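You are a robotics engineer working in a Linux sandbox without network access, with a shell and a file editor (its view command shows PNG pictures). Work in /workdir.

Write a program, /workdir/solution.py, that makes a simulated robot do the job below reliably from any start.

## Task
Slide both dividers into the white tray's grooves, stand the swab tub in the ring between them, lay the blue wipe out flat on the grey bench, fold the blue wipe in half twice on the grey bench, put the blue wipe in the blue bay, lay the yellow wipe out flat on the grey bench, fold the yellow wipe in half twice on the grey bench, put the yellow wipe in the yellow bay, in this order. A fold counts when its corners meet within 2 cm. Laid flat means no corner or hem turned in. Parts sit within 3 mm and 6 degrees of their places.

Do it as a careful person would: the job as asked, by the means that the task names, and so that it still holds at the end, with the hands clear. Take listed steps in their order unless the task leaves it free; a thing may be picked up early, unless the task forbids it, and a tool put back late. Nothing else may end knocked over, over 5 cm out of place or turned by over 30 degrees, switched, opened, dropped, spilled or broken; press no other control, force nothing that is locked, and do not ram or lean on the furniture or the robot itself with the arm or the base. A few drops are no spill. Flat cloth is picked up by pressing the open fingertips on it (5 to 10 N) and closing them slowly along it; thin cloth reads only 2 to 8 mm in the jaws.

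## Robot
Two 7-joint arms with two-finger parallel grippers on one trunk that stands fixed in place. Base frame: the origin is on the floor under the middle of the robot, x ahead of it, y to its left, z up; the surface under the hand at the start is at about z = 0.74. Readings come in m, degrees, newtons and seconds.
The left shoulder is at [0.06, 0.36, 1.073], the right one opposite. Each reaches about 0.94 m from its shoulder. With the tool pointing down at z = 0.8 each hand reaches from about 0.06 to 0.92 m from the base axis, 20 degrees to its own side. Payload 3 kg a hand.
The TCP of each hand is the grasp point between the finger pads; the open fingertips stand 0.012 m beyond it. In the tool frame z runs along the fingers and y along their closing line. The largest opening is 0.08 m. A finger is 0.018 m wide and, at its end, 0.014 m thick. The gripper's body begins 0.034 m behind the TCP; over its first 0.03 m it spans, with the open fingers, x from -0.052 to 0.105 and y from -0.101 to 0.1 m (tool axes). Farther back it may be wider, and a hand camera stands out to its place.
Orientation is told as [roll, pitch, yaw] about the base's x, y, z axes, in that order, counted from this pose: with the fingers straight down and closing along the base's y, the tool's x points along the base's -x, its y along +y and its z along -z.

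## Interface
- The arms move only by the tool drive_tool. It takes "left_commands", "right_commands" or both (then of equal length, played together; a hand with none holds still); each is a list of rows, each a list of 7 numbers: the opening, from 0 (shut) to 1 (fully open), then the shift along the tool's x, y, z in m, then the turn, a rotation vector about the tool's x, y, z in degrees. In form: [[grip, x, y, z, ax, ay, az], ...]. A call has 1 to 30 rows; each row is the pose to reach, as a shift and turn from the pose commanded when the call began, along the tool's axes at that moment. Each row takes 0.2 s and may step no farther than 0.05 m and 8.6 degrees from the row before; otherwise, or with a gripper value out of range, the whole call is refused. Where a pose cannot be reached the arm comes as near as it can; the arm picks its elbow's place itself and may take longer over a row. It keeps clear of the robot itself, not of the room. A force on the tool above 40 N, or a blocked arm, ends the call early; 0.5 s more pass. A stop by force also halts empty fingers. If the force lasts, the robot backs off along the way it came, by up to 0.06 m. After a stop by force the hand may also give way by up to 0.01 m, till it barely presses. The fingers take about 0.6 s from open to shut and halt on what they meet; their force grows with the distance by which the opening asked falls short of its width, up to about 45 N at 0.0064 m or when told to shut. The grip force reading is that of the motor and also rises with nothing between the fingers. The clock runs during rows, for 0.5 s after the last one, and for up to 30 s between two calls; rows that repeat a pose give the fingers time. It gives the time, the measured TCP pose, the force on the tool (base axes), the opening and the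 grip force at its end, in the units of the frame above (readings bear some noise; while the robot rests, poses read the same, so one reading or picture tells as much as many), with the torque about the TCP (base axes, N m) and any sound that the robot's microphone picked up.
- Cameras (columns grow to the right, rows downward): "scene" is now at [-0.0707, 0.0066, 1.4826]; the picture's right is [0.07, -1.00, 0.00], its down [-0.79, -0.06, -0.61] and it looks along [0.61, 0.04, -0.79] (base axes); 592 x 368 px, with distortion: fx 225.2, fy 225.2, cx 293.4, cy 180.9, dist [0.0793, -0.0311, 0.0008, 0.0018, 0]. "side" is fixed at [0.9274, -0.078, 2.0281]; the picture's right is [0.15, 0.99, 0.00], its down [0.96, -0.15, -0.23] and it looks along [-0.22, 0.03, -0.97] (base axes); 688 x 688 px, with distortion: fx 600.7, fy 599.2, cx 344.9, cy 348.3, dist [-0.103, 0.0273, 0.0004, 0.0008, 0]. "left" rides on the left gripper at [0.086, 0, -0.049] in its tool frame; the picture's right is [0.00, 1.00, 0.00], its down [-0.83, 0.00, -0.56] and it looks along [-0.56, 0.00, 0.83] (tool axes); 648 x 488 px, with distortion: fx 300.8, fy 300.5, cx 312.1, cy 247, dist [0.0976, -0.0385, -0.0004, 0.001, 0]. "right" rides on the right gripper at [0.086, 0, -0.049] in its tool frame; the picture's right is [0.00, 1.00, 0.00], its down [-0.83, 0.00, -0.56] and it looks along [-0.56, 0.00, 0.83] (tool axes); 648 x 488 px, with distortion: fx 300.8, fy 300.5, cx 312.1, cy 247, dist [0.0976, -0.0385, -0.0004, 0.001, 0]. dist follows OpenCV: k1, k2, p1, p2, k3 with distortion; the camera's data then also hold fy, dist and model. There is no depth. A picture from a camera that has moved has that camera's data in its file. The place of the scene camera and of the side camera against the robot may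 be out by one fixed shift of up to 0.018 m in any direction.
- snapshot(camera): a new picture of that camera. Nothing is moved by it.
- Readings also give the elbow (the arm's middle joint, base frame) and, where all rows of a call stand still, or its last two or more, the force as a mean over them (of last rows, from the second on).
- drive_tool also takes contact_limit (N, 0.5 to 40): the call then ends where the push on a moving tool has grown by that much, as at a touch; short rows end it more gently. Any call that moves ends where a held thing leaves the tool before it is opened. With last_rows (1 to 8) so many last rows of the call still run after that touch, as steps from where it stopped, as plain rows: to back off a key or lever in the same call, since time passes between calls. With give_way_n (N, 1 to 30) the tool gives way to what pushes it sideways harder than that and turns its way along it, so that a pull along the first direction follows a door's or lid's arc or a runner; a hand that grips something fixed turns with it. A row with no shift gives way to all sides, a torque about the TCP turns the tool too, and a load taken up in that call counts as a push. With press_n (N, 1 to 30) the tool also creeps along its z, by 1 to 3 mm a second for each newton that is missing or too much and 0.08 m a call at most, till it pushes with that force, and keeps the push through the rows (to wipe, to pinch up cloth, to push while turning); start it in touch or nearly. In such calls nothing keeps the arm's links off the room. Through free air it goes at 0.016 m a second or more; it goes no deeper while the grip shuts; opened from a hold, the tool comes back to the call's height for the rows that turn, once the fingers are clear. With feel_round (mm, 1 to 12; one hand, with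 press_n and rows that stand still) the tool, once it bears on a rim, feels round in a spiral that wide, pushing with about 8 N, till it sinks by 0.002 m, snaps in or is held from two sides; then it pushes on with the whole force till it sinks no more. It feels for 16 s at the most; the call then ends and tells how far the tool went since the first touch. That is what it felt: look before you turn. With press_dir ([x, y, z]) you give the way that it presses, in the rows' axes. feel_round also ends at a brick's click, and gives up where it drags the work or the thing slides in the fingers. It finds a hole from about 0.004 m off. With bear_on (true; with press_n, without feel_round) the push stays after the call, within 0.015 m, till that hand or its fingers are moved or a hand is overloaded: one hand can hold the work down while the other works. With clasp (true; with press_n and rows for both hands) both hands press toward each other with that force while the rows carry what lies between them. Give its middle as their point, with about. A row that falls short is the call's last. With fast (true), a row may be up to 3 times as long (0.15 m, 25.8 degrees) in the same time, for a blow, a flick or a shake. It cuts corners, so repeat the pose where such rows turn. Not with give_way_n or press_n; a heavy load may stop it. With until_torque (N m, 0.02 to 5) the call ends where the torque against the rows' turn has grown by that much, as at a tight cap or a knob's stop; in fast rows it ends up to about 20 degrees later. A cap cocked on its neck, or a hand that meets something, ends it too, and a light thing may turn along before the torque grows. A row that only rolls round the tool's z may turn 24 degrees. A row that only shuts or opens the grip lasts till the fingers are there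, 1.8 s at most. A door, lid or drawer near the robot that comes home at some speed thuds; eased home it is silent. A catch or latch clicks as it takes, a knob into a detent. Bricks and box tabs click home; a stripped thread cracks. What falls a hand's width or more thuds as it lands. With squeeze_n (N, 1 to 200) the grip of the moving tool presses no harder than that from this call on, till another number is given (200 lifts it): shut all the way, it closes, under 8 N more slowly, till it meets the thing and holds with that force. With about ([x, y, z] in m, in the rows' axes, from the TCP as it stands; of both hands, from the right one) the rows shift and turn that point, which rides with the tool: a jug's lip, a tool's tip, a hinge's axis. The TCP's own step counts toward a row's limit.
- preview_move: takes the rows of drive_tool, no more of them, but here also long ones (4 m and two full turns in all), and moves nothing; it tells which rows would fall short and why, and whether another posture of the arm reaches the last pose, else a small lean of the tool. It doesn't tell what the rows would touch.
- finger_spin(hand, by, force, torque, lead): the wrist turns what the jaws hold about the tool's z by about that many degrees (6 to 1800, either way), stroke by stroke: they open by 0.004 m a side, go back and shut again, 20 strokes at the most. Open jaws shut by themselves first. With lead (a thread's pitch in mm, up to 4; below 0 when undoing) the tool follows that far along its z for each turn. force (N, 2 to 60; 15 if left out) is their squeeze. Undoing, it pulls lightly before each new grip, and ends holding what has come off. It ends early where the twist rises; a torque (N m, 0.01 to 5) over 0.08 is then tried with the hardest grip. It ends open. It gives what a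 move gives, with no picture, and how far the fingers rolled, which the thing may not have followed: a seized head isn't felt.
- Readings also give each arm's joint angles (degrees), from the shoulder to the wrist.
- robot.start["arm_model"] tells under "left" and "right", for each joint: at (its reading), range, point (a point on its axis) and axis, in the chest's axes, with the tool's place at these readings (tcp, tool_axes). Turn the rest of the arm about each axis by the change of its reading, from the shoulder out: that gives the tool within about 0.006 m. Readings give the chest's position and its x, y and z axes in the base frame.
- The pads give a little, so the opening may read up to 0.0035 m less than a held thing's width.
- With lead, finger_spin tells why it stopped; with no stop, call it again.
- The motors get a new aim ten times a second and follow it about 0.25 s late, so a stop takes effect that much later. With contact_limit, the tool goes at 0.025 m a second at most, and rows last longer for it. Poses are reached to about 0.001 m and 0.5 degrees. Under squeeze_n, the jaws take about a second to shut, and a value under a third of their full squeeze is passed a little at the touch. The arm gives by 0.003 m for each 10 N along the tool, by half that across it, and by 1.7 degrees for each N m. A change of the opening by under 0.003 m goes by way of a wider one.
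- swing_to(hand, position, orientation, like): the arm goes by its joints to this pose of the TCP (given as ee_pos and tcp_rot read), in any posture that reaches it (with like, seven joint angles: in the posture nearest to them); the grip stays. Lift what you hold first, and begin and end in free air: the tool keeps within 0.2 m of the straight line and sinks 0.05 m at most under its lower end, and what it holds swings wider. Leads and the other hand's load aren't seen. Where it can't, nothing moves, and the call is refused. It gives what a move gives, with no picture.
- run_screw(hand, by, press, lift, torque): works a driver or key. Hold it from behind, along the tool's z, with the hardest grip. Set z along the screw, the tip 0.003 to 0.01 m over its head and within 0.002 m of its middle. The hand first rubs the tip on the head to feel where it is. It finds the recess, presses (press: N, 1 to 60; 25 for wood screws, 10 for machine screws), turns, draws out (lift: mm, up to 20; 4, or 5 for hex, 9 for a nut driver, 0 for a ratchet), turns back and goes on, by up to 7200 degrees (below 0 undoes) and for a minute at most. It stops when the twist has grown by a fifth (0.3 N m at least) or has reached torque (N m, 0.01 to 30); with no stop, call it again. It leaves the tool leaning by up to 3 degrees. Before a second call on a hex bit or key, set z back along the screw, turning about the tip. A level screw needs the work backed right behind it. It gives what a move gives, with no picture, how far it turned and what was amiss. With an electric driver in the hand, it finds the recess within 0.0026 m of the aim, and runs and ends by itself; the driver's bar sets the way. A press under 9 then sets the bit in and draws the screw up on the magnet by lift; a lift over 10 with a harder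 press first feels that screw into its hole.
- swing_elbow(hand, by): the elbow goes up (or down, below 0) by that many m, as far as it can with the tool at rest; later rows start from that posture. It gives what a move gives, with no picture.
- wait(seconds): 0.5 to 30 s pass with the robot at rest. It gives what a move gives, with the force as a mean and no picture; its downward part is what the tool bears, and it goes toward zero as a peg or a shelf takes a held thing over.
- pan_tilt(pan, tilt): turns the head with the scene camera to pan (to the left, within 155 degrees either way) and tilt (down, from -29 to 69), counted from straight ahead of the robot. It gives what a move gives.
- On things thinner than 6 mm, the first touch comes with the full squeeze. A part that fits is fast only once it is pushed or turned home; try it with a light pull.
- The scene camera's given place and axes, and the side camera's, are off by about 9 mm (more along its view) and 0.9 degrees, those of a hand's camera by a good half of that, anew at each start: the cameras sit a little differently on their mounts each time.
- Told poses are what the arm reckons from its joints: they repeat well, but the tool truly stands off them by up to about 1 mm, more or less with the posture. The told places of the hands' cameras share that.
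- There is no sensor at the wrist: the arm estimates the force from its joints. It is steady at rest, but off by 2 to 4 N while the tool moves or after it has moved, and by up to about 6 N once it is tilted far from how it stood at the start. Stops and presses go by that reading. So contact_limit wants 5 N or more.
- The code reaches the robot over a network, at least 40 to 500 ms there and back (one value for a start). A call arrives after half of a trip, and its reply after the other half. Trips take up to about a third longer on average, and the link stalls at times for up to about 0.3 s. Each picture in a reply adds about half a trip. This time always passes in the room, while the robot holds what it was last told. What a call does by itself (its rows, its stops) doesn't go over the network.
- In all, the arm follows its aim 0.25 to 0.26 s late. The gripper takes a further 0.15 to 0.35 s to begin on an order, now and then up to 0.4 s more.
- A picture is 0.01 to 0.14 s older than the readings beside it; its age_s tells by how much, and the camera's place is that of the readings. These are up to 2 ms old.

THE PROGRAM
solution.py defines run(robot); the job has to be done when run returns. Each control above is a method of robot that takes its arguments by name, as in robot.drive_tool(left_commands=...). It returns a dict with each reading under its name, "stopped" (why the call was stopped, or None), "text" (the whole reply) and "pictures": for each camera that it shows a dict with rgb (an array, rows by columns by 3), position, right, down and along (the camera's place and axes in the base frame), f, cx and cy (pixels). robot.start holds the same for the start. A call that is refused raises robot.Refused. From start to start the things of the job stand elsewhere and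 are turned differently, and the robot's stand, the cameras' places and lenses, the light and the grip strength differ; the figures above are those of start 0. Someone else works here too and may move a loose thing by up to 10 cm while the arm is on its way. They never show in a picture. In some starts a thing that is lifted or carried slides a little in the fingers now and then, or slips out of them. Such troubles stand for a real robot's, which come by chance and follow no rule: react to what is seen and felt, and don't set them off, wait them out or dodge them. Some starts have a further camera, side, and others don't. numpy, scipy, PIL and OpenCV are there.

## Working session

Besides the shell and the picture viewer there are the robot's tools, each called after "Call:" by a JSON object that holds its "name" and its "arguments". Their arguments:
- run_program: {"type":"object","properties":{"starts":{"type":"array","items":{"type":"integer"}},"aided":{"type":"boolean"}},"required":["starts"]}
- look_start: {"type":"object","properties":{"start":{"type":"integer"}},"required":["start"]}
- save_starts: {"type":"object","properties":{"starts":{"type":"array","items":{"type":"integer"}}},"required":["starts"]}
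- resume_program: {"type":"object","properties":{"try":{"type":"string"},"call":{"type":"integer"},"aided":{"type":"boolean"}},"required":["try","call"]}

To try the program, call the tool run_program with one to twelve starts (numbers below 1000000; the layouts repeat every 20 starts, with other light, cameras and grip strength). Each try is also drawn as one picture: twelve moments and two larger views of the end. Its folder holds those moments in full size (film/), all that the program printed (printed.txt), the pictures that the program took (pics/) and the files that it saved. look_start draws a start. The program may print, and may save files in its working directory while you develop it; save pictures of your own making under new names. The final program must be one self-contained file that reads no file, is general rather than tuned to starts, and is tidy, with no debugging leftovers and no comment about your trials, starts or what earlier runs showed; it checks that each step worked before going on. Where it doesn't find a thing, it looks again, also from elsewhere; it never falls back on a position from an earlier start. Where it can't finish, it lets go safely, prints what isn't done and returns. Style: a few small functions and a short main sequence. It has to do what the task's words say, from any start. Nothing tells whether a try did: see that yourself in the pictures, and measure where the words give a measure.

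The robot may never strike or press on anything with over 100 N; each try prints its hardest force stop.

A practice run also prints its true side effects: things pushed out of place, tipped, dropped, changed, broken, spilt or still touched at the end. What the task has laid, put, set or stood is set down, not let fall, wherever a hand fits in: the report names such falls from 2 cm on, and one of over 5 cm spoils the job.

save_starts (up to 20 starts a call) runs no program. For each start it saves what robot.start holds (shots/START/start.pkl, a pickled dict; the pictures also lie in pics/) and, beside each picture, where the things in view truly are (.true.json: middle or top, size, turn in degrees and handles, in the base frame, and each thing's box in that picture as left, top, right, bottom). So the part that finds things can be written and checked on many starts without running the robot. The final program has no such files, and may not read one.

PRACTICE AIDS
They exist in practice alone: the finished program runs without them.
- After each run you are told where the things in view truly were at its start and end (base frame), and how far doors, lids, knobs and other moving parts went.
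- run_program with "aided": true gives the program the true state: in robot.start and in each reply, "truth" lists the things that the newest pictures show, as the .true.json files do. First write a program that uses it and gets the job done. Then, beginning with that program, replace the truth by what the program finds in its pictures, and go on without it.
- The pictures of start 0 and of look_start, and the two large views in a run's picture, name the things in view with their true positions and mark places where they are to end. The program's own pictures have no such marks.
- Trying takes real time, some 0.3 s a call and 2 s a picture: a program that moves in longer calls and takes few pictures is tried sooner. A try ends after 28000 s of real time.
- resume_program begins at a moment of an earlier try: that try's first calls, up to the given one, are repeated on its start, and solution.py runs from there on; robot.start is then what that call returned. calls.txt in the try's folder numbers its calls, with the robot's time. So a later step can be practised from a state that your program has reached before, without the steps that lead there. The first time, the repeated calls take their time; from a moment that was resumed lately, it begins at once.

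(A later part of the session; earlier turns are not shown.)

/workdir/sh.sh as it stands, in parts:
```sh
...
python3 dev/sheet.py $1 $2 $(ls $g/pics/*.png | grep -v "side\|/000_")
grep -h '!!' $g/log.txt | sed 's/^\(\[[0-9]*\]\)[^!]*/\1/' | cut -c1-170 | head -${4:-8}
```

```bash
cd /workdir/dev && python3 an.py 049 hop bay | sed 's/depth=//' | cut -c1-200
```

```text
== hop
124.0 26 w5.6/5.6 d[4,-12,7] e[-14,-20,-23] z[12,3,3] W24 -> d[1,-13,6] e[-10,-14,-14] z[11,4,4] W19 top13 [124,123,125,128]
124.1 26 w6.4/6.4 d[3,3,4] e[-4,-11,-6] z[5,3,2] W12 -> d[-2,-1,1] e[6,-3,-4] z[7,5,3] W11 top15 [123,123,125,122]
125.0 26 w5.0/5.0 d[4,2,4] e[-15,-21,-20] z[6,2,0] W21 -> d[-1,-1,0] e[-6,-7,-10] z[11,6,5] W12 top15 [125,123,126,126]
125.1 26 w5.6/5.6 d[6,7,9] e[-12,-17,-17] z[4,3,2] W20 -> d[1,1,2] e[-5,-10,-8] z[12,8,8] W13 top16 [124,123,123,129]
126.0 26 w3.4/3.4 d[4,1,1] e[1,-2,-25] z[5,1,0] W27 -> d[11,10,11] e[8,7,-15] z[5,0,1] W23 top16 [118,121,126,130]
126.1 26 w6.1/6.1 d[1,-2,3] e[-2,-3,-2] z[5,3,2] W5 -> d[-4,-4,-1] e[6,1,5] z[9,5,4] W11 top15 [124,125,125,114]
129.0 26 w5.8/5.8 d[3,0,1] e[-6,-8,-20] z[8,1,1] W20 -> d[1,1,1] e[-6,-6,-13] z[10,6,4] W13 top15 [123,126,127,124]
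129.1 26 w4.3/4.3 d[2,1,9] e[4,-1,-14] z[3,3,2] W19 -> d[-3,-4,6] e[-6,-4,-13] z[8,6,12] W18 top21 [125,123,127,131]
129.1 26 w5.8/5.8 d[-4,-4,2] e[-5,-2,-14] z[8,6,12] W18 -> d[-6,-6,-2] e[2,4,-9] z[8,6,14] W17 top20 [123,124,127,130]
129.1 26 w8.6,4.2/6.7 d[-7,-7,-1] e[1,3,-9] z[8,6,14] W17 -> d[-7,-7,0] e[-3,-1,-13] z[9,7,11] W17 top20 [125,124,126,130]
135.0 26 w5.4/5.4 d[2,1,5] e[-15,-18,-20] z[6,2,0] W21 -> d[-2,-1,-2] e[-4,-6,-6] z[13,5,3] W14 top14 [125,123,126,126]
135.1 26 w5.0/5.0 d[1,-1,5] e[0,1,-6] z[5,3,2] W9 -> d[-4,-4,0] e[1,0,-8] z[8,3,2] W12 top21 [122,122,127,124]
140.0 26 w2.6/2.5 d[-1,5,-3] e[-4,-31,-2] z[7,0,3] W32 -> d[-3,12,-2] e[3,-22,-1] z[7,1,3] W29 top17 [127,123,122,146]
140.0 26 w3.4/3.4 d[-2,7,-2] e[3,-24,0] z[7,1,3] W29 -> d[-2,14,-2] e[6,-20,4] z[6,0,3] W31 top18 [128,126,122,145]
140.0 26 w2.2,2.8/3.4 d[-1,9,-1] e[7,-23,4] z[6,0,3] W31 -> d[4,18,-1] e[20,-11,8] z[3,-1,0] W33 top19 [123,123,124,147]
140.0 26 w3.7/3.7 d[1,1,0] e[1,-4,-4] z[8,6,3] W8 -> d[1,-4,1] e[2,4,-3] z[12,9,5] W12 top22 [125,116,129,124]
154.0 26 w5.6/5.6 d[6,4,8] e[-12,-17,-15] z[7,2,0] W18 -> d[1,1,3] e[-5,-9,-10] z[11,6,4] W12 top14 [126,122,125,129]
154.1 26 w5.3/5.3 d[2,1,2] e[2,-5,-1] z[3,3,2] W7 -> d[-1,-1,1] e[-3,-5,-1] z[10,5,4] W10 top16 [125,124,125,121]
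154.2 26 w4.9/4.9 d[4,4,6] e[-17,-20,-23] z[2,1,-4] W24 -> d[1,4,4] e[-6,-13,-16] z[5,4,3] W17 top15 [121,125,124,128]
156.0 26 w5.7/5.7 d[-3,0,-2] e[6,-7,-6] z[6,3,2] W14 -> d[-4,0,-1] e[1,-3,-4] z[6,5,2] W7 top17 [119,119,128,124]
156.1 26 w6.3/6.3 d[1,-2,3] e[-5,-6,-1] z[5,3,2] W7 -> d[-5,-6,-1] e[1,1,0] z[8,5,4] W9 top17 [123,122,126,117]
157.0 26 w4.9/4.9 d[-4,0,-1] e[3,-12,-8] z[7,3,3] W16 -> d[-3,-1,-1] e[-1,-4,-4] z[6,2,1] W7 top24 [124,108,127,126]
157.1 26 w6.5/6.1 d[5,5,6] e[-15,-21,-21] z[3,3,1] W22 -> d[1,1,2] e[-4,-12,-12] z[11,2,0] W14 top17 [125,124,123,127]
158.0 26 w6.2/6.2 d[-6,-1,0] e[2,-9,-6] z[8,3,2] W14 -> d[-3,4,2] e[0,-4,1] z[7,5,4] W8 top18 [117,119,126,125]
158.1 26 w6.2/6.0 d[3,3,3] e[1,-3,-4] z[4,3,2] W5 -> d[30,30,30] e[8,8,9] z[3,1,0] W32 top25 [121,125,125,108]
158.1 26 w6.5/6.5 d[30,30,31] e[8,7,9] z[3,1,0] W32 -> d[32,33,30] e[6,4,14] z[3,0,0] W33 top22 [122,124,124,112]
158.1 26 w7.0/7.0 d[32,33,31] e[3,0,11] z[3,0,0] W33 -> d[34,36,34] e[-13,-16,-7] z[3,0,0] W40 top19 [122,124,123,111]
159.0 26 w3.4/3.4 d[-3,5,-3] e[-5,-27,-5] z[8,0,2] W28 -> d[20,28,8] e[25,12,11] z[4,0,0] W32 top17 [117,126,125,131]
159.0 26 w3.9/3.9 d[21,28,8] e[25,11,10] z[4,0,0] W32 -> d[32,37,11] e[36,16,9] z[1,0,0] W48 top25 [99,131,128,135]
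159.0 26 w2.1,2.0/3.5 d[34,38,11] e[34,13,8] z[1,0,0] W48 -> d[32,35,-5] e[21,1,-18] z[0,-1,-1] W53 top25 [83,140,129,139]
159.0 26 w4.1/4.1 d[4,3,4] e[-7,-23,-23] z[12,7,5] W25 -> d[-1,-2,-1] e[-11,-4,-4] z[14,7,4] W18 top21 [121,123,125,123]
162.0 26 w5.3/5.3 d[4,1,6] e[-14,-21,-17] z[4,3,-1] W21 -> d[1,-1,4] e[-13,-17,-15] z[5,2,1] W17 top13 [129,121,123,125]
162.1 26 w6.7/6.7 d[1,1,3] e[-1,-6,0] z[4,3,2] W7 -> d[-2,-3,-1] e[2,-6,-2] z[9,6,6] W9 top14 [123,122,123,119]
162.2 26 w5.1/5.1 d[3,-18,-1] e[-16,-26,-26] z[12,3,2] W32 -> d[-1,-20,-1] e[-18,-21,-20] z[12,6,6] W30 top27 [130,120,124,114]
162.2 26 w4.6/4.6 d[-2,-21,-2] e[-18,-20,-20] z[12,6,6] W30 -> d[-3,-21,-3] e[-14,-11,-7] z[9,7,6] W25 top22 [128,118,123,110]
== bay
124.0 26 w6.8/6.8 d[1,-13,5] e[-10,-13,-14] z[11,4,4] W19 -> d[-1,-14,6] e[-9,-14,-11] z[12,6,5] W21 top17 [127,120,122,130]
124.1 26 w7.2,2.0/6.4 d[-3,-1,1] e[6,-3,-3] z[7,5,3] W11 -> d[-4,-2,1] e[0,-6,-2] z[8,4,4] W9 top16 [125,123,126,122]
125.0 26 w5.3/5.3 d[-1,-1,0] e[-6,-7,-10] z[11,6,5] W12 -> d[-1,0,2] e[-13,-14,-13] z[13,8,6] W18 top18 [130,137,124,131]
125.1 26 w2.4,1.9/6.1 d[1,2,3] e[-5,-10,-8] z[12,8,8] W13 -> d[1,1,1] e[-6,-13,-10] z[12,8,8] W15 top21 [125,128,127,129]
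126.0 26 w4.8/4.8 d[12,11,8] e[6,5,-16] z[5,0,1] W23 -> d[13,12,7] e[3,3,-14] z[3,0,2] W19 top20 [132,127,129,130]
126.1 26 w2.4,2.4/6.1 d[-5,-4,-2] e[5,1,5] z[9,5,4] W11 -> d[-3,-5,-5] e[6,6,9] z[10,6,5] W12 top18 [130,123,126,128]
129.0 26 w6.1/6.1 d[1,1,0] e[-6,-6,-13] z[10,6,4] W13 -> d[1,1,4] e[-9,-10,-13] z[10,5,2] W14 top25 [122,125,127,126]
135.0 26 w6.1/6.1 d[-2,-1,-2] e[-4,-6,-6] z[13,5,3] W14 -> d[-1,0,-1] e[-5,-8,-3] z[13,6,2] W14 top18 [121,132,130,126]
135.1 26 w2.2,2.2/5.4 d[-4,-4,0] e[1,0,-8] z[8,3,2] W12 -> d[-5,-5,1] e[4,2,-6] z[8,3,5] W12 top22 [123,131,130,119]
140.0 26 w4.7/4.7 d[1,-4,1] e[2,4,-3] z[12,9,5] W12 -> d[-4,-6,-1] e[1,1,-10] z[11,9,4] W13 top25 [123,130,128,119]
154.0 26 w6.3/5.9 d[1,2,4] e[-5,-9,-10] z[11,6,4] W12 -> d[-1,-1,2] e[-4,-8,-9] z[10,5,4] W11 top17 [124,126,129,126]
154.1 26 w2.1,2.1/5.9 d[-2,-1,1] e[-3,-5,-1] z[10,5,4] W10 -> d[2,3,3] e[-8,-9,-6] z[8,2,1] W11 top21 [124,138,140,122]
154.2 26 w4.9/4.9 d[1,4,3] e[-6,-13,-16] z[5,4,3] W17 -> d[-1,2,1] e[-2,-11,-6] z[7,1,-1] W11 top23 [130,126,123,131]
156.0 26 w6.3/6.3 d[-4,0,-1] e[1,-3,-4] z[6,5,2] W7 -> d[-3,1,1] e[6,-1,-1] z[6,6,2] W9 top21 [119,118,127,121]
156.1 26 w2.9,2.3/6.3 d[-5,-6,-1] e[0,0,0] z[8,5,4] W9 -> d[-4,-5,-3] e[1,5,6] z[11,3,1] W12 top22 [125,120,125,122]
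157.0 26 w6.5/6.5 d[-3,-1,-1] e[-2,-4,-4] z[6,2,1] W7 -> d[16,16,15] e[11,10,8] z[5,3,0] W20 top36 [118,116,128,119]
157.1 26 w2.3,2.3/6.1 d[1,1,3] e[-3,-12,-12] z[11,2,0] W14 -> d[1,2,3] e[-4,-11,-11] z[9,3,1] W12 top21 [129,126,126,129]
158.0 26 w6.7/6.5 d[-3,3,2] e[1,-4,0] z[7,5,4] W8 -> d[-2,4,3] e[13,4,6] z[6,5,-1] W15 top23 [122,118,124,122]
158.1 26 w2.2,2.2/7.0 d[32,34,33] e[-17,-21,-11] z[3,0,0] W40 -> d[30,32,33] e[-11,-15,-9] z[3,1,0] W35 top24 [126,129,125,123]
159.0 26 w6.2/6.2 d[-1,-2,-2] e[-11,-3,-4] z[14,7,4] W18 -> d[9,8,6] e[-1,3,4] z[13,3,0] W16 top27 [127,126,122,121]
162.0 26 w6.2/6.0 d[1,-1,4] e[-13,-17,-15] z[5,2,1] W17 -> d[0,1,5] e[-14,-15,-15] z[5,2,-1] W16 top17 [126,130,123,121]
162.1 26 w1.6,2.3/6.9 d[-2,-2,0] e[2,-6,-2] z[9,6,6] W9 -> d[-1,1,3] e[4,0,3] z[8,3,2] W9 top27 [133,132,120,139]
162.2 26 w7.1/6.9 d[-2,-20,-2] e[-14,-13,-7] z[9,7,6] W25 -> d[-1,-20,-2] e[-11,-7,-11] z[7,5,4] W22 top26 [128,120,124,130]
```

```bash
cd /workdir/dev && cat steps.py; WHO=158.1 python3 steps.py 049 hop | head -8 | cut -c1-420; WHO=157.0 python3 steps.py 049 bay | cut -c1-420;  WHO=159.0 python3 steps.py 049 bay | cut -c1-420; python3 an.py 049 F1 | cut -c1-220
```

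```text
import sys; sys.path.insert(0,'/workdir/dev')
from an import *
import os
who=os.environ.get('WHO','').split()
for r in load(sys.argv[1]):
    if r['kind'] in sys.argv[2:] and (not who or f"{r['start']}.{r['cycle']}" in who):
        print(r['start'],r['cycle'],r['kind'],par(r),w(r))
        for t,s in r.items():
            if isinstance(s,dict) and 'C' in s and r['order'] and worst(s['C'])<0.15:
                b=s.get('back',way(180)); A=np.array([b,np.cross(b,[0,0,1]),[0,0,1]])
                C=s['C'][r['order']]; R=(C-C[3])[:3]@A.T
                print('  ',t,s['n'],'d',mm(R[:,0]),'e',mm(R[:,1]),'z',mm(R[:,2]),'W',mm(worst(C)),'top',mm(s['top']-.74),'ob',mm(A@(C[3]-s['poses']['right'][:3,3])))
158 1 hop depth=26 6.2/6.0
   pre 302 d [3,3,3] e [1,-3,-4] z [4,3,2] W 5 top 16 ob [82,-54,-204]
   shut 310 d [3,3,4] e [6,4,-1] z [17,15,8] W 18 top 34 ob [17,-3,-11]
   held 312 d [4,3,5] e [3,3,-2] z [20,18,11] W 21 top 195 ob [16,-2,-15]
   down 314 d [4,4,4] e [4,2,-3] z [20,18,11] W 21 top 56 ob [16,-1,-15]
   open 316 d [11,12,11] e [11,9,18] z [29,22,5] W 33 top 47 ob [9,-2,-33]
   off 318 d [13,13,10] e [16,12,17] z [16,16,1] W 26 top 39 ob [64,-2,-94]
   post 323 d [30,30,30] e [8,8,9] z [3,1,0] W 32 top 25 ob [56,-46,-204]
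157 0 bay depth=26 6.5/6.5
   pre 236 d [-3,-1,-1] e [-2,-4,-4] z [6,2,1] W 7 top 24 ob [91,-53,-203]
   shut 244 d [-7,-3,-1] e [-8,-14,-7] z [21,15,1] W 24 top 36 ob [18,3,-1]
   held 246 d [-7,-3,-2] e [-8,-14,-6] z [21,14,1] W 24 top 198 ob [18,3,-1]
   down 249 d [-8,-2,-2] e [-4,-12,-6] z [24,15,1] W 25 top 61 ob [16,3,-1]
   open 251 d [1,6,3] e [10,3,6] z [22,18,7] W 24 top 39 ob [16,-14,-31]
   off 253 d [4,6,3] e [6,4,7] z [19,15,7] W 20 top 38 ob [73,-14,-89]
   post 258 d [16,16,15] e [11,10,8] z [5,3,0] W 20 top 36 ob [29,-52,-205]
159 0 bay depth=26 6.2/6.2
   pre 562 d [-1,-2,-2] e [-11,-3,-4] z [14,7,4] W 18 top 21 ob [86,-50,-204]
   shut 570 d [-1,3,1] e [-16,-2,0] z [23,23,20] W 28 top 36 ob [12,2,-11]
   held 572 d [-1,4,1] e [-15,-1,1] z [25,23,21] W 29 top 199 ob [12,2,-11]
   down 575 d [-2,4,2] e [-13,0,1] z [26,22,22] W 29 top 61 ob [11,1,-12]
   open 577 d [4,6,5] e [-11,6,5] z [41,24,18] W 42 top 50 ob [14,0,-31]
   off 579 d [4,4,3] e [-3,6,4] z [35,15,10] W 35 top 40 ob [74,-2,-89]
   post 584 d [9,8,6] e [-1,3,4] z [13,3,0] W 16 top 27 ob [42,-35,-204]
== F1
124.0  w2.4,2.4 pre [[-6,4],[-2,4]] -> [[12,13],[3,5]] W20 top14
124.1  w2.4,2.4 pre [[1,-1],[-4,0]] -> [[2,0],[1,4]] W5 top13
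125.0  w2.1,1.9 pre [[1,4],[1,8]] -> [[5,4],[4,7]] W10 top14
125.1  w3.4,2.1 pre [[-7,10],[0,9]] -> [[-5,9],[1,11]] W11 top10
126.0  w2.0,2.0 pre [[-1,8],[3,3]] -> [[3,3],[4,5]] W7 top13
126.1  w2.4,2.4 pre [[-4,7],[1,4]] -> [[3,1],[2,3]] W4 top12
129.0  w2.2,2.2 pre [[1,4],[-6,-3]] -> [[2,5],[3,5]] W7 top19
129.1  w2.2,2.1 pre [[2,-1],[-7,-2]] -> [[3,1],[1,5]] W7 top12
135.0  w2.2,2.2 pre [[-8,8],[-2,5]] -> [[0,4],[2,5]] W6 top13
135.1  w2.2,2.5 pre [[-3,2],[-4,2]] -> [[1,0],[1,4]] W5 top13
135.2  w2.2,2.2 pre [[-4,4],[-4,-2]] -> - 
140.0  w2.2,2.2 pre [[3,-2],[-2,-4]] -> [[3,-3],[3,-1]] W5 top10
140.0  w1.4,2.2 pre [[1,3],[-4,0]] -> [[2,2],[4,5]] W6 top22
140.0  w2.2,2.0 pre [[5,-8],[-2,-2]] -> [[5,-2],[3,0]] W7 top12
140.1  w2.2,2.2 pre [[-1,0],[-3,-8]] -> [[4,-2],[5,-4]] W6 top13
154.0  w2.1,2.1 pre [[2,4],[-9,-1]] -> [[3,4],[1,6]] W9 top16
154.1  w2.1,2.1 pre [[3,-3],[-5,-3]] -> [[3,-2],[2,5]] W6 top13
154.2  w2.1,2.1 pre [[1,0],[-6,2]] -> [[1,1],[2,6]] W6 top13
156.0  w2.1,2.1 pre [[-6,-2],[2,-3]] -> [[3,-4],[4,-2]] W6 top12
156.1  w2.3,2.3 pre [[-6,4],[-2,3]] -> [[2,0],[1,2]] W5 top13
157.0  w2.3,2.3 pre [[-1,0],[-4,-7]] -> [[4,-3],[3,0]] W6 top14
157.1  w2.3,2.3 pre [[1,2],[-8,-1]] -> [[2,2],[2,7]] W8 top12
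158.0  w1.9,2.4 pre [[2,-11],[-2,-6]] -> [[2,-10],[2,-2]] W11 top10
158.1  w2.2,2.2 pre [[-1,0],[-5,0]] -> [[2,0],[1,4]] W5 top13
159.0  w2.0,1.0 pre [[3,-3],[-11,-3]] -> [[242,25],[239,35]] W243 top12
159.0  w2.0,2.1 pre [[-1,-7],[-7,-10]] -> [[1,-6],[1,-4]] W7 top13
159.0  w2.5,3.6 pre [[4,-1],[-7,-3]] -> [[1,1],[6,4]] W12 top22
159.0  w2.0,2.1 pre [[2,-2],[-5,-3]] -> [[1,-1],[0,4]] W16 top17
162.0  w2.3,2.3 pre [[5,3],[-5,-1]] -> [[4,3],[-1,3]] W5 top10
162.1  w2.3,2.3 pre [[2,-2],[-3,-3]] -> [[3,-2],[2,3]] W5 top11
162.2  w2.3,1.8 pre [[4,13],[-7,-6]] -> [[16,11],[4,0]] W20 top15
```

```bash
cd /workdir && grep -c "would meet" runs/049*/log.txt | sed 's/runs.049_start//; s/.log.txt//' | tr '\n' ' '; for s in 129 124 140; do grep -B1 -m2 "would meet" runs/049_start$s/log.txt | sed 's/F\[[^]]*\]//g; s/left hand out of reach, approached as far as the arm can//' | cut -c1-330; echo; done; grep -B4 -A6 "EV back" runs/049_start135/log.txt | sed 's/F\[[^]]*\]//g; s/left hand out of reach, approached as far as the arm can//' | cut -c1-220
```

```text
124:0 125:1 126:0 129:6 135:8 140:6 154:8 156:1 157:8 158:8 159:6 162:8 EV BAD3
[390] t752.5  l:[0.5058,0.1551,0.8309][-0.2,0.1,-16.9]  w0.0701 ey0.34 j[-6,19,29,138,-20,26,22]  !! : row 6 (row 6: the arm would meet the other arm; short by 0.039 m and 3.0 degrees)
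[391] t753.3  l:[0.5057,0.1552,0.8308][-0.3,0.1,-16.9]  w0.0701 ey0.34 j[-7,19,29,138,-20,26,22]  !! : row 1 (row 1: the arm would meet the other arm; short by 0.038 m and 3.0 degrees)


EV BAD3
[255] t508.3  l:[0.4945,0.1655,0.8301][0.1,0.0,-71.6]  w0.07 ey0.35 j[-9,17,30,141,-21,24,-32]  !! : row 6 (row 6: the arm would meet the other arm; short by 0.021 m and 5.0 degrees)
[256] t509.2  l:[0.4945,0.1656,0.8301][0.1,0.0,-71.5]  w0.07 ey0.35 j[-9,17,30,141,-21,24,-32]  !! : row 1 (row 1: the arm would meet the other arm; short by 0.031 m and 7.0 degrees)

[360] t678.4  r:[0.3917,0.0074,0.7958][0.0,0.0,90.4]  w0.0043 ey-0.24 j[28,23,16,136,-18,21,-29]
[361] t679.4  r:[0.3609,0.0079,0.7613][-0.2,-0.2,90.3]  w0.0043 ey-0.22 j[34,27,12,139,-22,15,-22]
[362] t682.4  r:[0.3609,0.008,0.7633][-0.2,-0.2,90.2]  w0.0497 ey-0.23 j[33,26,13,139,-22,15,-22]
[363] t683.7  r:[0.3593,0.0074,0.8089][-0.3,0.3,90.1]  w0.0497 ey-0.25 j[30,19,18,141,-17,21,-26]
EV back
[364] snap scene #85
EV CYCLE
[365] t686.5  r:[0.4606,-0.3598,0.8187][0.5,0.2,9.9]  w0.0796 ey-0.36 j[2,8,-2,155,2,16,-12]
[366] t690.2  l:[0.3909,-0.1935,0.9394][-0.1,-17.6,-58.3]  w0.0799 ey0.25 j[18,25,41,117,-33,28,23]  !! : row 15 (row 15: the arm would meet the other arm; short by 0.02 m and 1.0 degrees)
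[367] snap left #86
[368] t691.3  l:[0.391,-0.1933,0.9393][-0.1,-17.6,-58.2]  w0.0799 ey0.25 j[18,25,41,117,-33,28,23]  !! : row 1 (row 1: the arm would meet the other arm; short by 0.032 m and 1.0 degrees)
```

```bash
cd /workdir; wc -l src/*; cat src/a_core.py; cat mk.sh mkfinal.sh; cat dev/x_all.py
```

```text
  311 src/a_core.py
  280 src/b_parts.py
  101 src/c_see.py
  241 src/d_cloth.py
  190 src/e_fold.py
   30 src/f_main.py
 1153 total
"""Stocks a cleaning-kit tray: two dividers, a swab tub and two folded wipes."""
from itertools import product

import cv2
import numpy as np
from scipy.ndimage import gaussian_filter1d, minimum_filter1d
from scipy.optimize import least_squares
from scipy.spatial import ConvexHull
from scipy.spatial.transform import Rotation

HANDS = ("left", "right")
SIDE = {"left": 1, "right": -1}
SHOULDER = {hand: np.array([0.06, 0.36 * SIDE[hand], 1.073]) for hand in HANDS}
UP = np.array([0.0, 0.0, 1.0])
BENCH = 0.74            # height of the bench top
FINGERTIP = 0.012       # fingertips beyond the TCP
OPEN = 0.08             # largest opening of a hand


class Failed(Exception):
    """A step that could not be done."""


# ---------------------------------------------------------------- geometry

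def unit(v):
    return np.asarray(v, float) / (np.linalg.norm(v, axis=-1, keepdims=True) + 1e-12)


def gap(a, b):
    return np.linalg.norm(np.asarray(a)[..., :2] - np.asarray(b)[..., :2], axis=-1)


def heading(v):
    return np.degrees(np.arctan2(v[1], v[0]))


def way(angle):
    return np.array([np.cos(np.radians(angle)), np.sin(np.radians(angle)), 0.0])


def wrap(angle, period=360):
    return (angle + period / 2) % period - period / 2


def at_height(p, z):
    return np.array([p[0], p[1], z], float)


def frame(position, yaw=0.0, pitch=0.0, roll=0.0):
    pose = np.eye(4)
    pose[:3, :3] = Rotation.from_euler("xyz", [roll, pitch, yaw], degrees=True).as_matrix()
    pose[:3, 3] = position
    return pose


FINGERS_DOWN = np.diag([-1.0, 1.0, -1.0, 1.0])


def tool(position, yaw=0.0, pitch=0.0, roll=0.0):
    """A pose of the TCP; with no angles its fingers point down and close along y."""
    return frame(position, yaw, pitch, roll) @ FINGERS_DOWN


def shifted(pose, by):
    return frame(by) @ pose


def nudged(pose, by):
    """The pose shifted and turned (rotation vector) in its own axes."""
    change = frame(by[:3])
    change[:3, :3] = Rotation.from_rotvec(by[3:]).as_matrix()
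    return pose @ change


def placed(pose, points):
    return np.asarray(points, float) @ pose[:3, :3].T + pose[:3, 3]


def box(xs, ys, zs):
    return np.array(list(product(xs, ys, zs)), float)


def disc(radius, z=0.0, count=32):
    turn = np.linspace(0, 2 * np.pi, count, endpoint=False)
    return np.c_[radius * np.cos(turn), radius * np.sin(turn), np.full(count, z)]


# ---------------------------------------------------------------- pictures

CONTRAST = {"blue": (-1, 0, 1), "yellow": (0.5, 0.5, -1), "red": (1, -1, 0), "green": (-0.5, 1, -0.5)}


class View:
    """A picture with its camera; fix is the error of the camera's told pose."""

    def __init__(self, picture, fix):
        self.lens = np.array([[picture["f"], 0, picture["cx"]],
                              [0, picture.get("fy", picture["f"]), picture["cy"]], [0, 0, 1.0]])
        self.dist = np.asarray(picture.get("dist", np.zeros(5)), float)
        self.told = frame(picture["position"])
        axes = np.array([picture["right"], picture["down"], picture["along"]], float).T
        self.told[:3, :3] = Rotation.from_matrix(axes).as_matrix()
        self.pose = nudged(self.told, fix)
        rgb = np.asarray(picture["rgb"], np.float32) + 8
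        ratios = (rgb / rgb[..., 1:2])[::4, ::4].reshape(-1, 3)
        greys = ratios[np.ptp(ratios, axis=1) < 0.25]
        self.rgb = rgb / np.median(greys if len(greys) else ratios, axis=0)

    def rays(self, pixels):
        flat = cv2.undistortPointsIter(np.asarray(pixels, float).reshape(-1, 1, 2), self.lens,
                                       self.dist, None, None, (3, 30, 1e-6))[:, 0]
        return np.c_[flat, np.ones(len(flat))]

    def on_plane(self, pixels, z):
        eye, ways = self.pose[:3, 3], self.rays(pixels) @ self.pose[:3, :3].T
        return eye + ways * ((z - eye[2]) / np.minimum(ways[:, 2:], -0.05))

    def pixels(self, points):
        seen = placed(np.linalg.inv(self.pose), points)
        x, y = np.moveaxis(seen[..., :2] / np.maximum(seen[..., 2:], 1e-3), -1, 0)
        k1, k2, p1, p2, k3 = self.dist
        r = np.minimum(x * x + y * y, 2.5)
        bend = 1 + r * (k1 + r * (k2 + r * k3))
        bent = np.stack([x * bend + 2 * p1 * x * y + p2 * (r + 2 * x * x),
                         y * bend + 2 * p2 * x * y + p1 * (r + 2 * y * y)], -1)
        return bent * np.diag(self.lens)[:2] + self.lens[:2, 2]

    def mask(self, colour):
        light = np.log(cv2.GaussianBlur(self.rgb, (0, 0), 0.8))
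        red, blue = light[..., 0] - light[..., 1], light[..., 2] - light[..., 1]
        return {"blue": (blue - red > 0.18) & (blue > 0.02) & (red < -0.04),
                "yellow": (blue < -0.2) & (red > -0.04) & (red < -blue),
                "red": red - np.abs(blue) > 0.22,
                "green": (red < -0.22) & (blue < -0.1)}[colour]

    def cover(self, colour):
        """How much of each pixel the colour fills, from 0 to 1."""
        tint = cv2.GaussianBlur(self.rgb @ np.float32(CONTRAST[colour]) / self.rgb.sum(2), (0, 0), 0.8)
        mask = self.mask(colour)
        full = np.median(tint[mask]) if mask.any() else 1.0
        return np.float32(np.clip(tint / full, 0, 1) * cv2.dilate(np.uint8(mask), np.ones((3, 3))))

    def blobs(self, colour, least=12):
        """The connected patches of a colour as masks, the largest first."""
        _, labels, stats, _ = cv2.connectedComponentsWithStats(self.mask(colour).astype(np.uint8))
        order = 1 + np.argsort(-stats[1:, cv2.CC_STAT_AREA])
        return [labels == k for k in order[:12] if stats[k, cv2.CC_STAT_AREA] >= least]

    def middle(self, blob, z):
        return self.on_plane(np.argwhere(blob).mean(0)[::-1], z)[0]

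    def area(self, blob, z):
        return cv2.contourArea(np.float32(self.on_plane(outline(blob), z)[:, :2]))

    def edge(self, blob, colour):
        """Rays through the outline of a patch, to a fraction of a pixel."""
        rim = outline(blob)
        along = unit(np.roll(rim, -3, 0) - np.roll(rim, 3, 0))
        outward = np.c_[-along[:, 1], along[:, 0]]
        probes = (rim[:, None] + np.linspace(-3, 3, 25)[:, None] * outward[:, None]).astype(np.float32)
        profile = cv2.remap(self.rgb @ np.float32(CONTRAST[colour]), probes, None, cv2.INTER_LINEAR)
        profile -= profile[:, -3:].mean(1, keepdims=True)
        step = np.maximum(profile[:, :3].mean(1), 1e-3)
        offset = np.clip(profile / step[:, None], 0, 1).sum(1) / 4 - 3.125
        keep = (rim > 4).all(1) & (rim < np.array(blob.shape[::-1]) - 5).all(1) & (step > np.median(step) / 2)
        return self.rays(rim + offset[:, None] * outward)[keep][::2]


def outline(mask):
    contours = cv2.findContours(mask.astype(np.uint8), cv2.RETR_EXTERNAL, cv2.CHAIN_APPROX_NONE)[0]
    return max(contours, key=cv2.contourArea)[:, 0].astype(float)


def misfit(camera, rays, solids):
    """By how many pixels each ray passes outside the silhouette of convex solids."""
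    gaps = []
    for solid in solids:
        seen = placed(np.linalg.inv(camera), solid)
        sides = ConvexHull(seen[:, :2] / np.maximum(seen[:, 2:], 0.01), qhull_options="QJ").equations
        gaps.append((rays @ sides.T).max(1))
    return 300 * np.min(gaps, axis=0)


def solve(residuals, spread):
    """Robust fit of parameters expected within spread of zero; gives them and the share that fits."""
    spread = np.asarray(spread, float)
    x = np.ones(len(spread))
    for scale in (8.0, 2.0, 0.7):
        x = least_squares(lambda x: np.r_[residuals((x - 1) * spread), x - 1], x, loss="cauchy",
                          f_scale=scale, diff_step=1e-4, max_nfev=15, ftol=1e-4).x
    return (x - 1) * spread, np.mean(np.abs(residuals((x - 1) * spread)) < 1.5)


# ---------------------------------------------------------------- the robot

class Rig:
    """The robot, moved by poses in the base frame, with what it has learnt of its cameras and of the tray."""

    def __init__(self, robot):
        self.robot = robot
        self.state = robot.start
        self.fix = {camera: np.zeros(6) for camera in HANDS + ("scene",)}
        self.tray = None
        self.opening = {hand: min(self.width(hand), OPEN) for hand in HANDS}

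    def pose(self, hand):
        roll, pitch, yaw = self.state[hand + "_tcp_rot"]
        return tool(self.state[hand + "_ee_pos"], yaw, pitch, roll)

    def place(self, hand):
        return self.pose(hand)[:3, 3]

    def width(self, hand):
        return self.state[hand + "_gripper_width"]

    def force(self, hand):
        return np.array(self.state[hand + "_force"])

    def look(self, camera):
        return View(self.robot.snapshot(camera=camera)["pictures"][camera], self.fix[camera])

    def follow(self, *stations, step=0.04, **options):
        """Leads the hands through stations, each a pose for every hand; gives why it stopped early, if it did."""
        marks = {hand: np.array([coordinates(hand, pose) for pose in [self.pose(hand), *(s[hand] for s in stations)]])
                 for hand in stations[0]}
        legs = np.abs(np.diff(list(marks.values()), axis=1))
        counts = np.maximum(np.linalg.norm(legs[..., :3], axis=2) / step, legs[..., 3:].sum(2) / 8.4)
        ends = np.r_[0, np.cumsum(np.maximum(1, np.ceil(counts.max(0))))]
        rows = {hand: [tool(c[:3], *c[3:]) for c in
                       np.transpose([np.interp(np.arange(ends[-1] + 1), ends, m) for m in marks[hand].T])]
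                for hand in marks}
        for first in range(0, int(ends[-1]), 30):
            commands = {hand + "_commands": [row(self.opening[hand], poses[first], pose)
                                             for pose in poses[first + 1:first + 31]]
                        for hand, poses in rows.items()}
            self.state = self.robot.drive_tool(**commands, **options)
            if self.state["stopped"]:
                break
        return self.state["stopped"]

    def move(self, hand, *poses, **options):
        return self.follow(*({hand: pose} for pose in poses), **options)

    def grip(self, hands, opening, rows=1, **options):
        """Brings the fingers of the hands to an opening, over so many rows."""
        commands = {}
        for hand in hands:
            widths = np.linspace(self.opening[hand], opening, rows + 1)[1:]
            commands[hand + "_commands"] = [row(width, np.eye(4), np.eye(4)) for width in widths]
            self.opening[hand] = opening
        self.state = self.robot.drive_tool(**commands, **options)

    def gather(self, hands, step):
        """Shuts the fingers slowly and without pauses; gives why it stopped early, if it did."""
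        rows = max(2, int(max(map(self.width, hands)) / step))
        self.state = self.robot.drive_tool(**{
            hand + "_commands": [row(self.width(hand) * (1 - k / rows), np.eye(4), frame([0.0002 * (k % 2), 0, 0]))
                                 for k in range(1, rows + 1)] for hand in hands})
        self.opening.update(dict.fromkeys(hands, 0.0))
        return self.state["stopped"]

    def travel(self, hand, pose, clear=0.15):
        """Goes to a pose by way of a height that is clear of the things on the bench."""
        ends = [self.pose(hand), pose]
        over = [shifted(end, UP * max(0.0, BENCH + clear - end[2, 3])) for end in ends]
        stopped = self.move(hand, *over, pose)
        return not stopped and np.linalg.norm(self.place(hand) - pose[:3, 3]) < 0.006


def coordinates(hand, pose):
    """Position, yaw, pitch and roll of a tool pose, the yaw within the wrist's range."""
    roll, pitch, yaw = Rotation.from_matrix((pose @ FINGERS_DOWN)[:3, :3]).as_euler("xyz", degrees=True)
    middle = -55 * SIDE[hand]
    return np.r_[pose[:3, 3], middle + wrap(yaw - middle), pitch, roll]


def row(opening, start, pose):
    change = np.linalg.inv(start) @ pose
    turn = Rotation.from_matrix(change[:3, :3]).as_rotvec(degrees=True)
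    return np.r_[np.clip(opening / OPEN, 0, 1), change[:3, 3], turn].tolist()


def viewpoint(target, distance, yaw, pitch, slant=34):
    """The tool pose whose camera sees the target from that far, at a slant to the fingers."""
    return tool(target, yaw, pitch) @ frame([-0.086, 0, 0.049], 0, -slant) @ frame([0, 0, -distance], 0, slant)


def stretch(hand, pose):
    """Distance from the shoulder to the wrist; the arm is straight at 0.72."""
    axis = pose[:3, 2]
    arm = pose[:3, 3] - 0.207 * axis - SHOULDER[hand]
    return np.linalg.norm(arm - 0.088 * unit(arm - (arm @ axis) * axis))


def reaching(hand, position, yaw, rise=0.1):
    """The most upright tool pose at a position from which the hand can still rise."""
    for lean in range(0, 55, 5):
        pose = tool(position, yaw, -lean)
        if max(stretch(hand, pose), stretch(hand, shifted(pose, rise * UP))) < 0.69 + lean / 2000:
            break
    return pose


def overlook(hand, target, distance):
    """The steepest pose in reach that shows the target in the part of the picture that the fingers leave free."""
    for pitch in np.arange(np.interp(gap(target, SHOULDER[hand]), (0.36, 0.48), (40, 20)), -35, -5):
        pose = viewpoint(target, distance, heading(target - SHOULDER[hand]), pitch, 22)
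        if stretch(hand, pose) < 0.68:
            break
    return pose
#!/bin/bash
cd /workdir; cat src/[a-y]_*.py dev/harness.py $(for f in "$@"; do echo dev/$f; done) > solution.py; python3 -m py_compile solution.py; date
#!/bin/bash
cd /workdir; cat src/[a-y]_*.py | grep -v "# DEV" > solution.py; python3 -m py_compile solution.py; python3 -m pyflakes solution.py 2>/dev/null; wc -l solution.py; date

def experiment(rig):
    V["limit"] = 2000
    both_calibrated(rig, True)
    stow_wipe(rig, "blue")
    stow_wipe(rig, "yellow")
    note("done at", rig.state["clock"])
    while time.time() - T0 < 1700:
        take_back(rig, "yellow")
        stow_wipe(rig, "yellow")
```

```bash
cd /workdir; cat src/c_see.py src/f_main.py
```

```text
# ---------------------------------------------------------------- seeing a wipe

WIPE = 0.245        # side of a wipe
EDGE = 0.225        # of the bench, toward the robot
CELL = 0.001        # grain of the map of the bench


class Shape:
    """The silhouette of a wipe on the bench, around a place, as far as the views show it outside the tray."""

    def __init__(self, views, colour, around, tray=None, z=BENCH + 0.003, reach=0.26):
        self.origin = at_height(np.asarray(around) - reach, z)
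        cells = self.points(np.moveaxis(np.indices([int(2 * reach / CELL)] * 2)[::-1], 0, -1))
        cover, self.seen = np.ones(cells.shape[:2], np.float32), np.zeros(cells.shape[:2], bool)
        for view in views:
            pixels = np.float32(view.pixels(cells))
            free = ((pixels > 2) & (pixels < np.array(view.rgb.shape[1::-1]) * [1, 0.65] - 3)).all(2)
            coloured = cv2.remap(view.cover(colour), pixels, None, cv2.INTER_LINEAR)
            cover[free] = np.minimum(cover, coloured)[free]
            self.seen |= free
        if tray is not None:
            self.seen &= ~in_tray(tray, cells) & (cells[..., 0] > EDGE)
        _, labels, stats, _ = cv2.connectedComponentsWithStats(np.uint8(cover * self.seen > 0.5))
        sizes = np.r_[0, stats[1:, cv2.CC_STAT_AREA]]
        if sizes.max() < 300:
            raise Failed(f"the {colour} wipe is not where it was")
        rim = outline(labels == sizes.argmax())
        self.mask = cv2.fillPoly(np.zeros(labels.shape, np.uint8), [np.int32(rim)], 1)
        self.share = self.mask.sum() * (CELL / WIPE) ** 2
        self.middle = self.points(np.argwhere(self.mask).mean(0)[::-1])
        rim = gaussian_filter1d(rim[::-1], 1.2, axis=0, mode="wrap")
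        run = np.r_[0, np.cumsum(gap(rim, np.roll(rim, -1, 0)))]
        rim = np.transpose([np.interp(np.arange(run[-1]), run, np.r_[c, c[0]]) for c in rim.T])
        inner = cv2.erode(np.uint8(self.seen), np.ones((7, 7)), borderValue=0)
        self.real = inner[tuple(np.int32(rim.round()).T[::-1])] > 0
        self.rim = self.points(rim)

    def points(self, cells):
        return self.origin + CELL * np.insert(np.asarray(cells, float), 2, 0, axis=-1)

    def inside(self, near, depth=0.04):
        """The place nearest to a point that lies so deep within the silhouette, or as deep as any."""
        deep = CELL * cv2.distanceTransform(self.mask, cv2.DIST_L2, 5)
        places = self.points(np.argwhere(deep >= min(depth, deep.max()))[:, ::-1])
        return places[gap(places, near).argmin()]

    def quad(self):
        """The corners, anticlockwise, of the four straight sides that fit the outline best."""
        rim = self.rim[self.real, :2]
        turn = cv2.minAreaRect(np.float32(rim))[2]
        outward = np.array([way(turn + 90 * k)[:2] for k in range(4)])
        reach = rim @ outward.T
        nearest = (reach - np.percentile(reach, 95, axis=0)).argmax(1)
        lines = []
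        for k in range(4):
            side = rim[nearest == k] if (nearest == k).sum() > 5 else rim
            u, v, x, y = cv2.fitLine(np.float32(side / CELL), cv2.DIST_HUBER, 0, 0.01, 0.001)[:, 0]
            lines.append([v, -u, (u * y - v * x) * CELL])
        meets = np.cross(lines, np.roll(lines, -1, 0))
        return np.c_[meets[:, :2] / (meets[:, 2:] + 1e-9), np.full(4, BENCH)]

    def polygon(self):
        """The corners, anticlockwise, between which the outline runs nearly straight, and its turn at each."""
        corners = np.insert(cv2.approxPolyDP(np.float32(self.rim[:, :2]), 0.005, True)[:, 0], 2, BENCH, axis=1)
        while True:
            headings = heading((np.roll(corners, -1, 0) - corners).T)
            turns = wrap(headings - np.roll(headings, 1))
            if np.abs(turns).min() > 16:
                return corners, turns
            corners = np.delete(corners, np.abs(turns).argmin(), 0)

    def hems(self):
        """Pairs of holds, two hands apart, inside the straight stretches of the outline; the likeliest hem first."""
        corners, turns = self.polygon()
        sides = np.roll(corners, -1, 0) - corners
        lengths, headings = np.linalg.norm(sides, axis=1), heading(sides.T)
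        square = np.exp(-((turns - 92) / 15) ** 2)
        square *= np.minimum(np.minimum(lengths, np.roll(lengths, 1)) / 0.05, 1)
        scores = np.where(lengths < 1.06 * WIPE, lengths, 0.08) ** 2 * (0.15 + np.maximum(square, np.roll(square, -1)))
        pairs = []
        for k in np.argsort(-scores):
            span = max(lengths[k] - 0.036, 0.1)
            first = 0.018 if square[k] > np.roll(square, -1)[k] else lengths[k] - 0.018 - span
            holds = placed(frame(corners[k], headings[k]), box((first, first + span), (0.026,), (0,)))
            pairs.append(np.array([self.inside(hold, 0.015) for hold in holds]))
        return [pair for pair in pairs if gap(*pair) > 0.084]

    def lack(self):
        """The heading of the side on which the outline falls shortest of the whole square that fits it best."""
        rim, fits = self.rim[::3], []
        for turn in range(360):
            axes = np.array([way(turn), way(turn + 90)])
            across = rim @ axes.T
            middle = across.min(0) + WIPE / 2
            depth = WIPE / 2 - np.abs(across - middle).max(1)
            fits.append((np.abs(np.minimum(depth - 0.002, 0.01)).sum(), turn, middle @ axes))
        _, turn, middle = min(fits)
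        side = box((1,), np.linspace(-1, 1, 13), (0,)) * WIPE / 2
        return max(turn + np.arange(0, 360, 90), key=lambda out: gap(placed(frame(middle, out), side)[:, None], rim).min(1).sum())


# ---------------------------------------------------------------- the job

def stand_clear(rig):
    """Sets down whatever the hands still hold, opens them and lifts them clear."""
    laden = [hand for hand in HANDS if rig.opening[hand] == 0 and rig.width(hand) > 0.001]
    if laden:
        rig.follow(raised({hand: rig.pose(hand) for hand in laden}, 0.006), contact_limit=7)
        rig.grip(laden, 0.055)
    for hand in HANDS:
        if rig.place(hand)[2] < TOUCH + 0.14:
            rig.follow(raised({hand: rig.pose(hand)}, 0.14))


def run(robot):
    rig = Rig(robot)
    steps = [("find the tray", find_tray),
             ("slide both dividers into their grooves", insert_dividers),
             ("stand the swab tub in its ring", stand_tub),
             ("calibrate the left hand's camera", ready_left),
             ("lay out, fold and stow the blue wipe", lambda rig: stow_wipe(rig, "blue")),
             ("lay out, fold and stow the yellow wipe", lambda rig: stow_wipe(rig, "yellow"))]
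    try:
        while steps:
            steps[0][1](rig)
            steps.pop(0)
    except (Failed, robot.Refused) as problem:
        print(f"Stopped: {problem}. Not done: {'; '.join(name for name, _ in steps)}.")
    stand_clear(rig)
```

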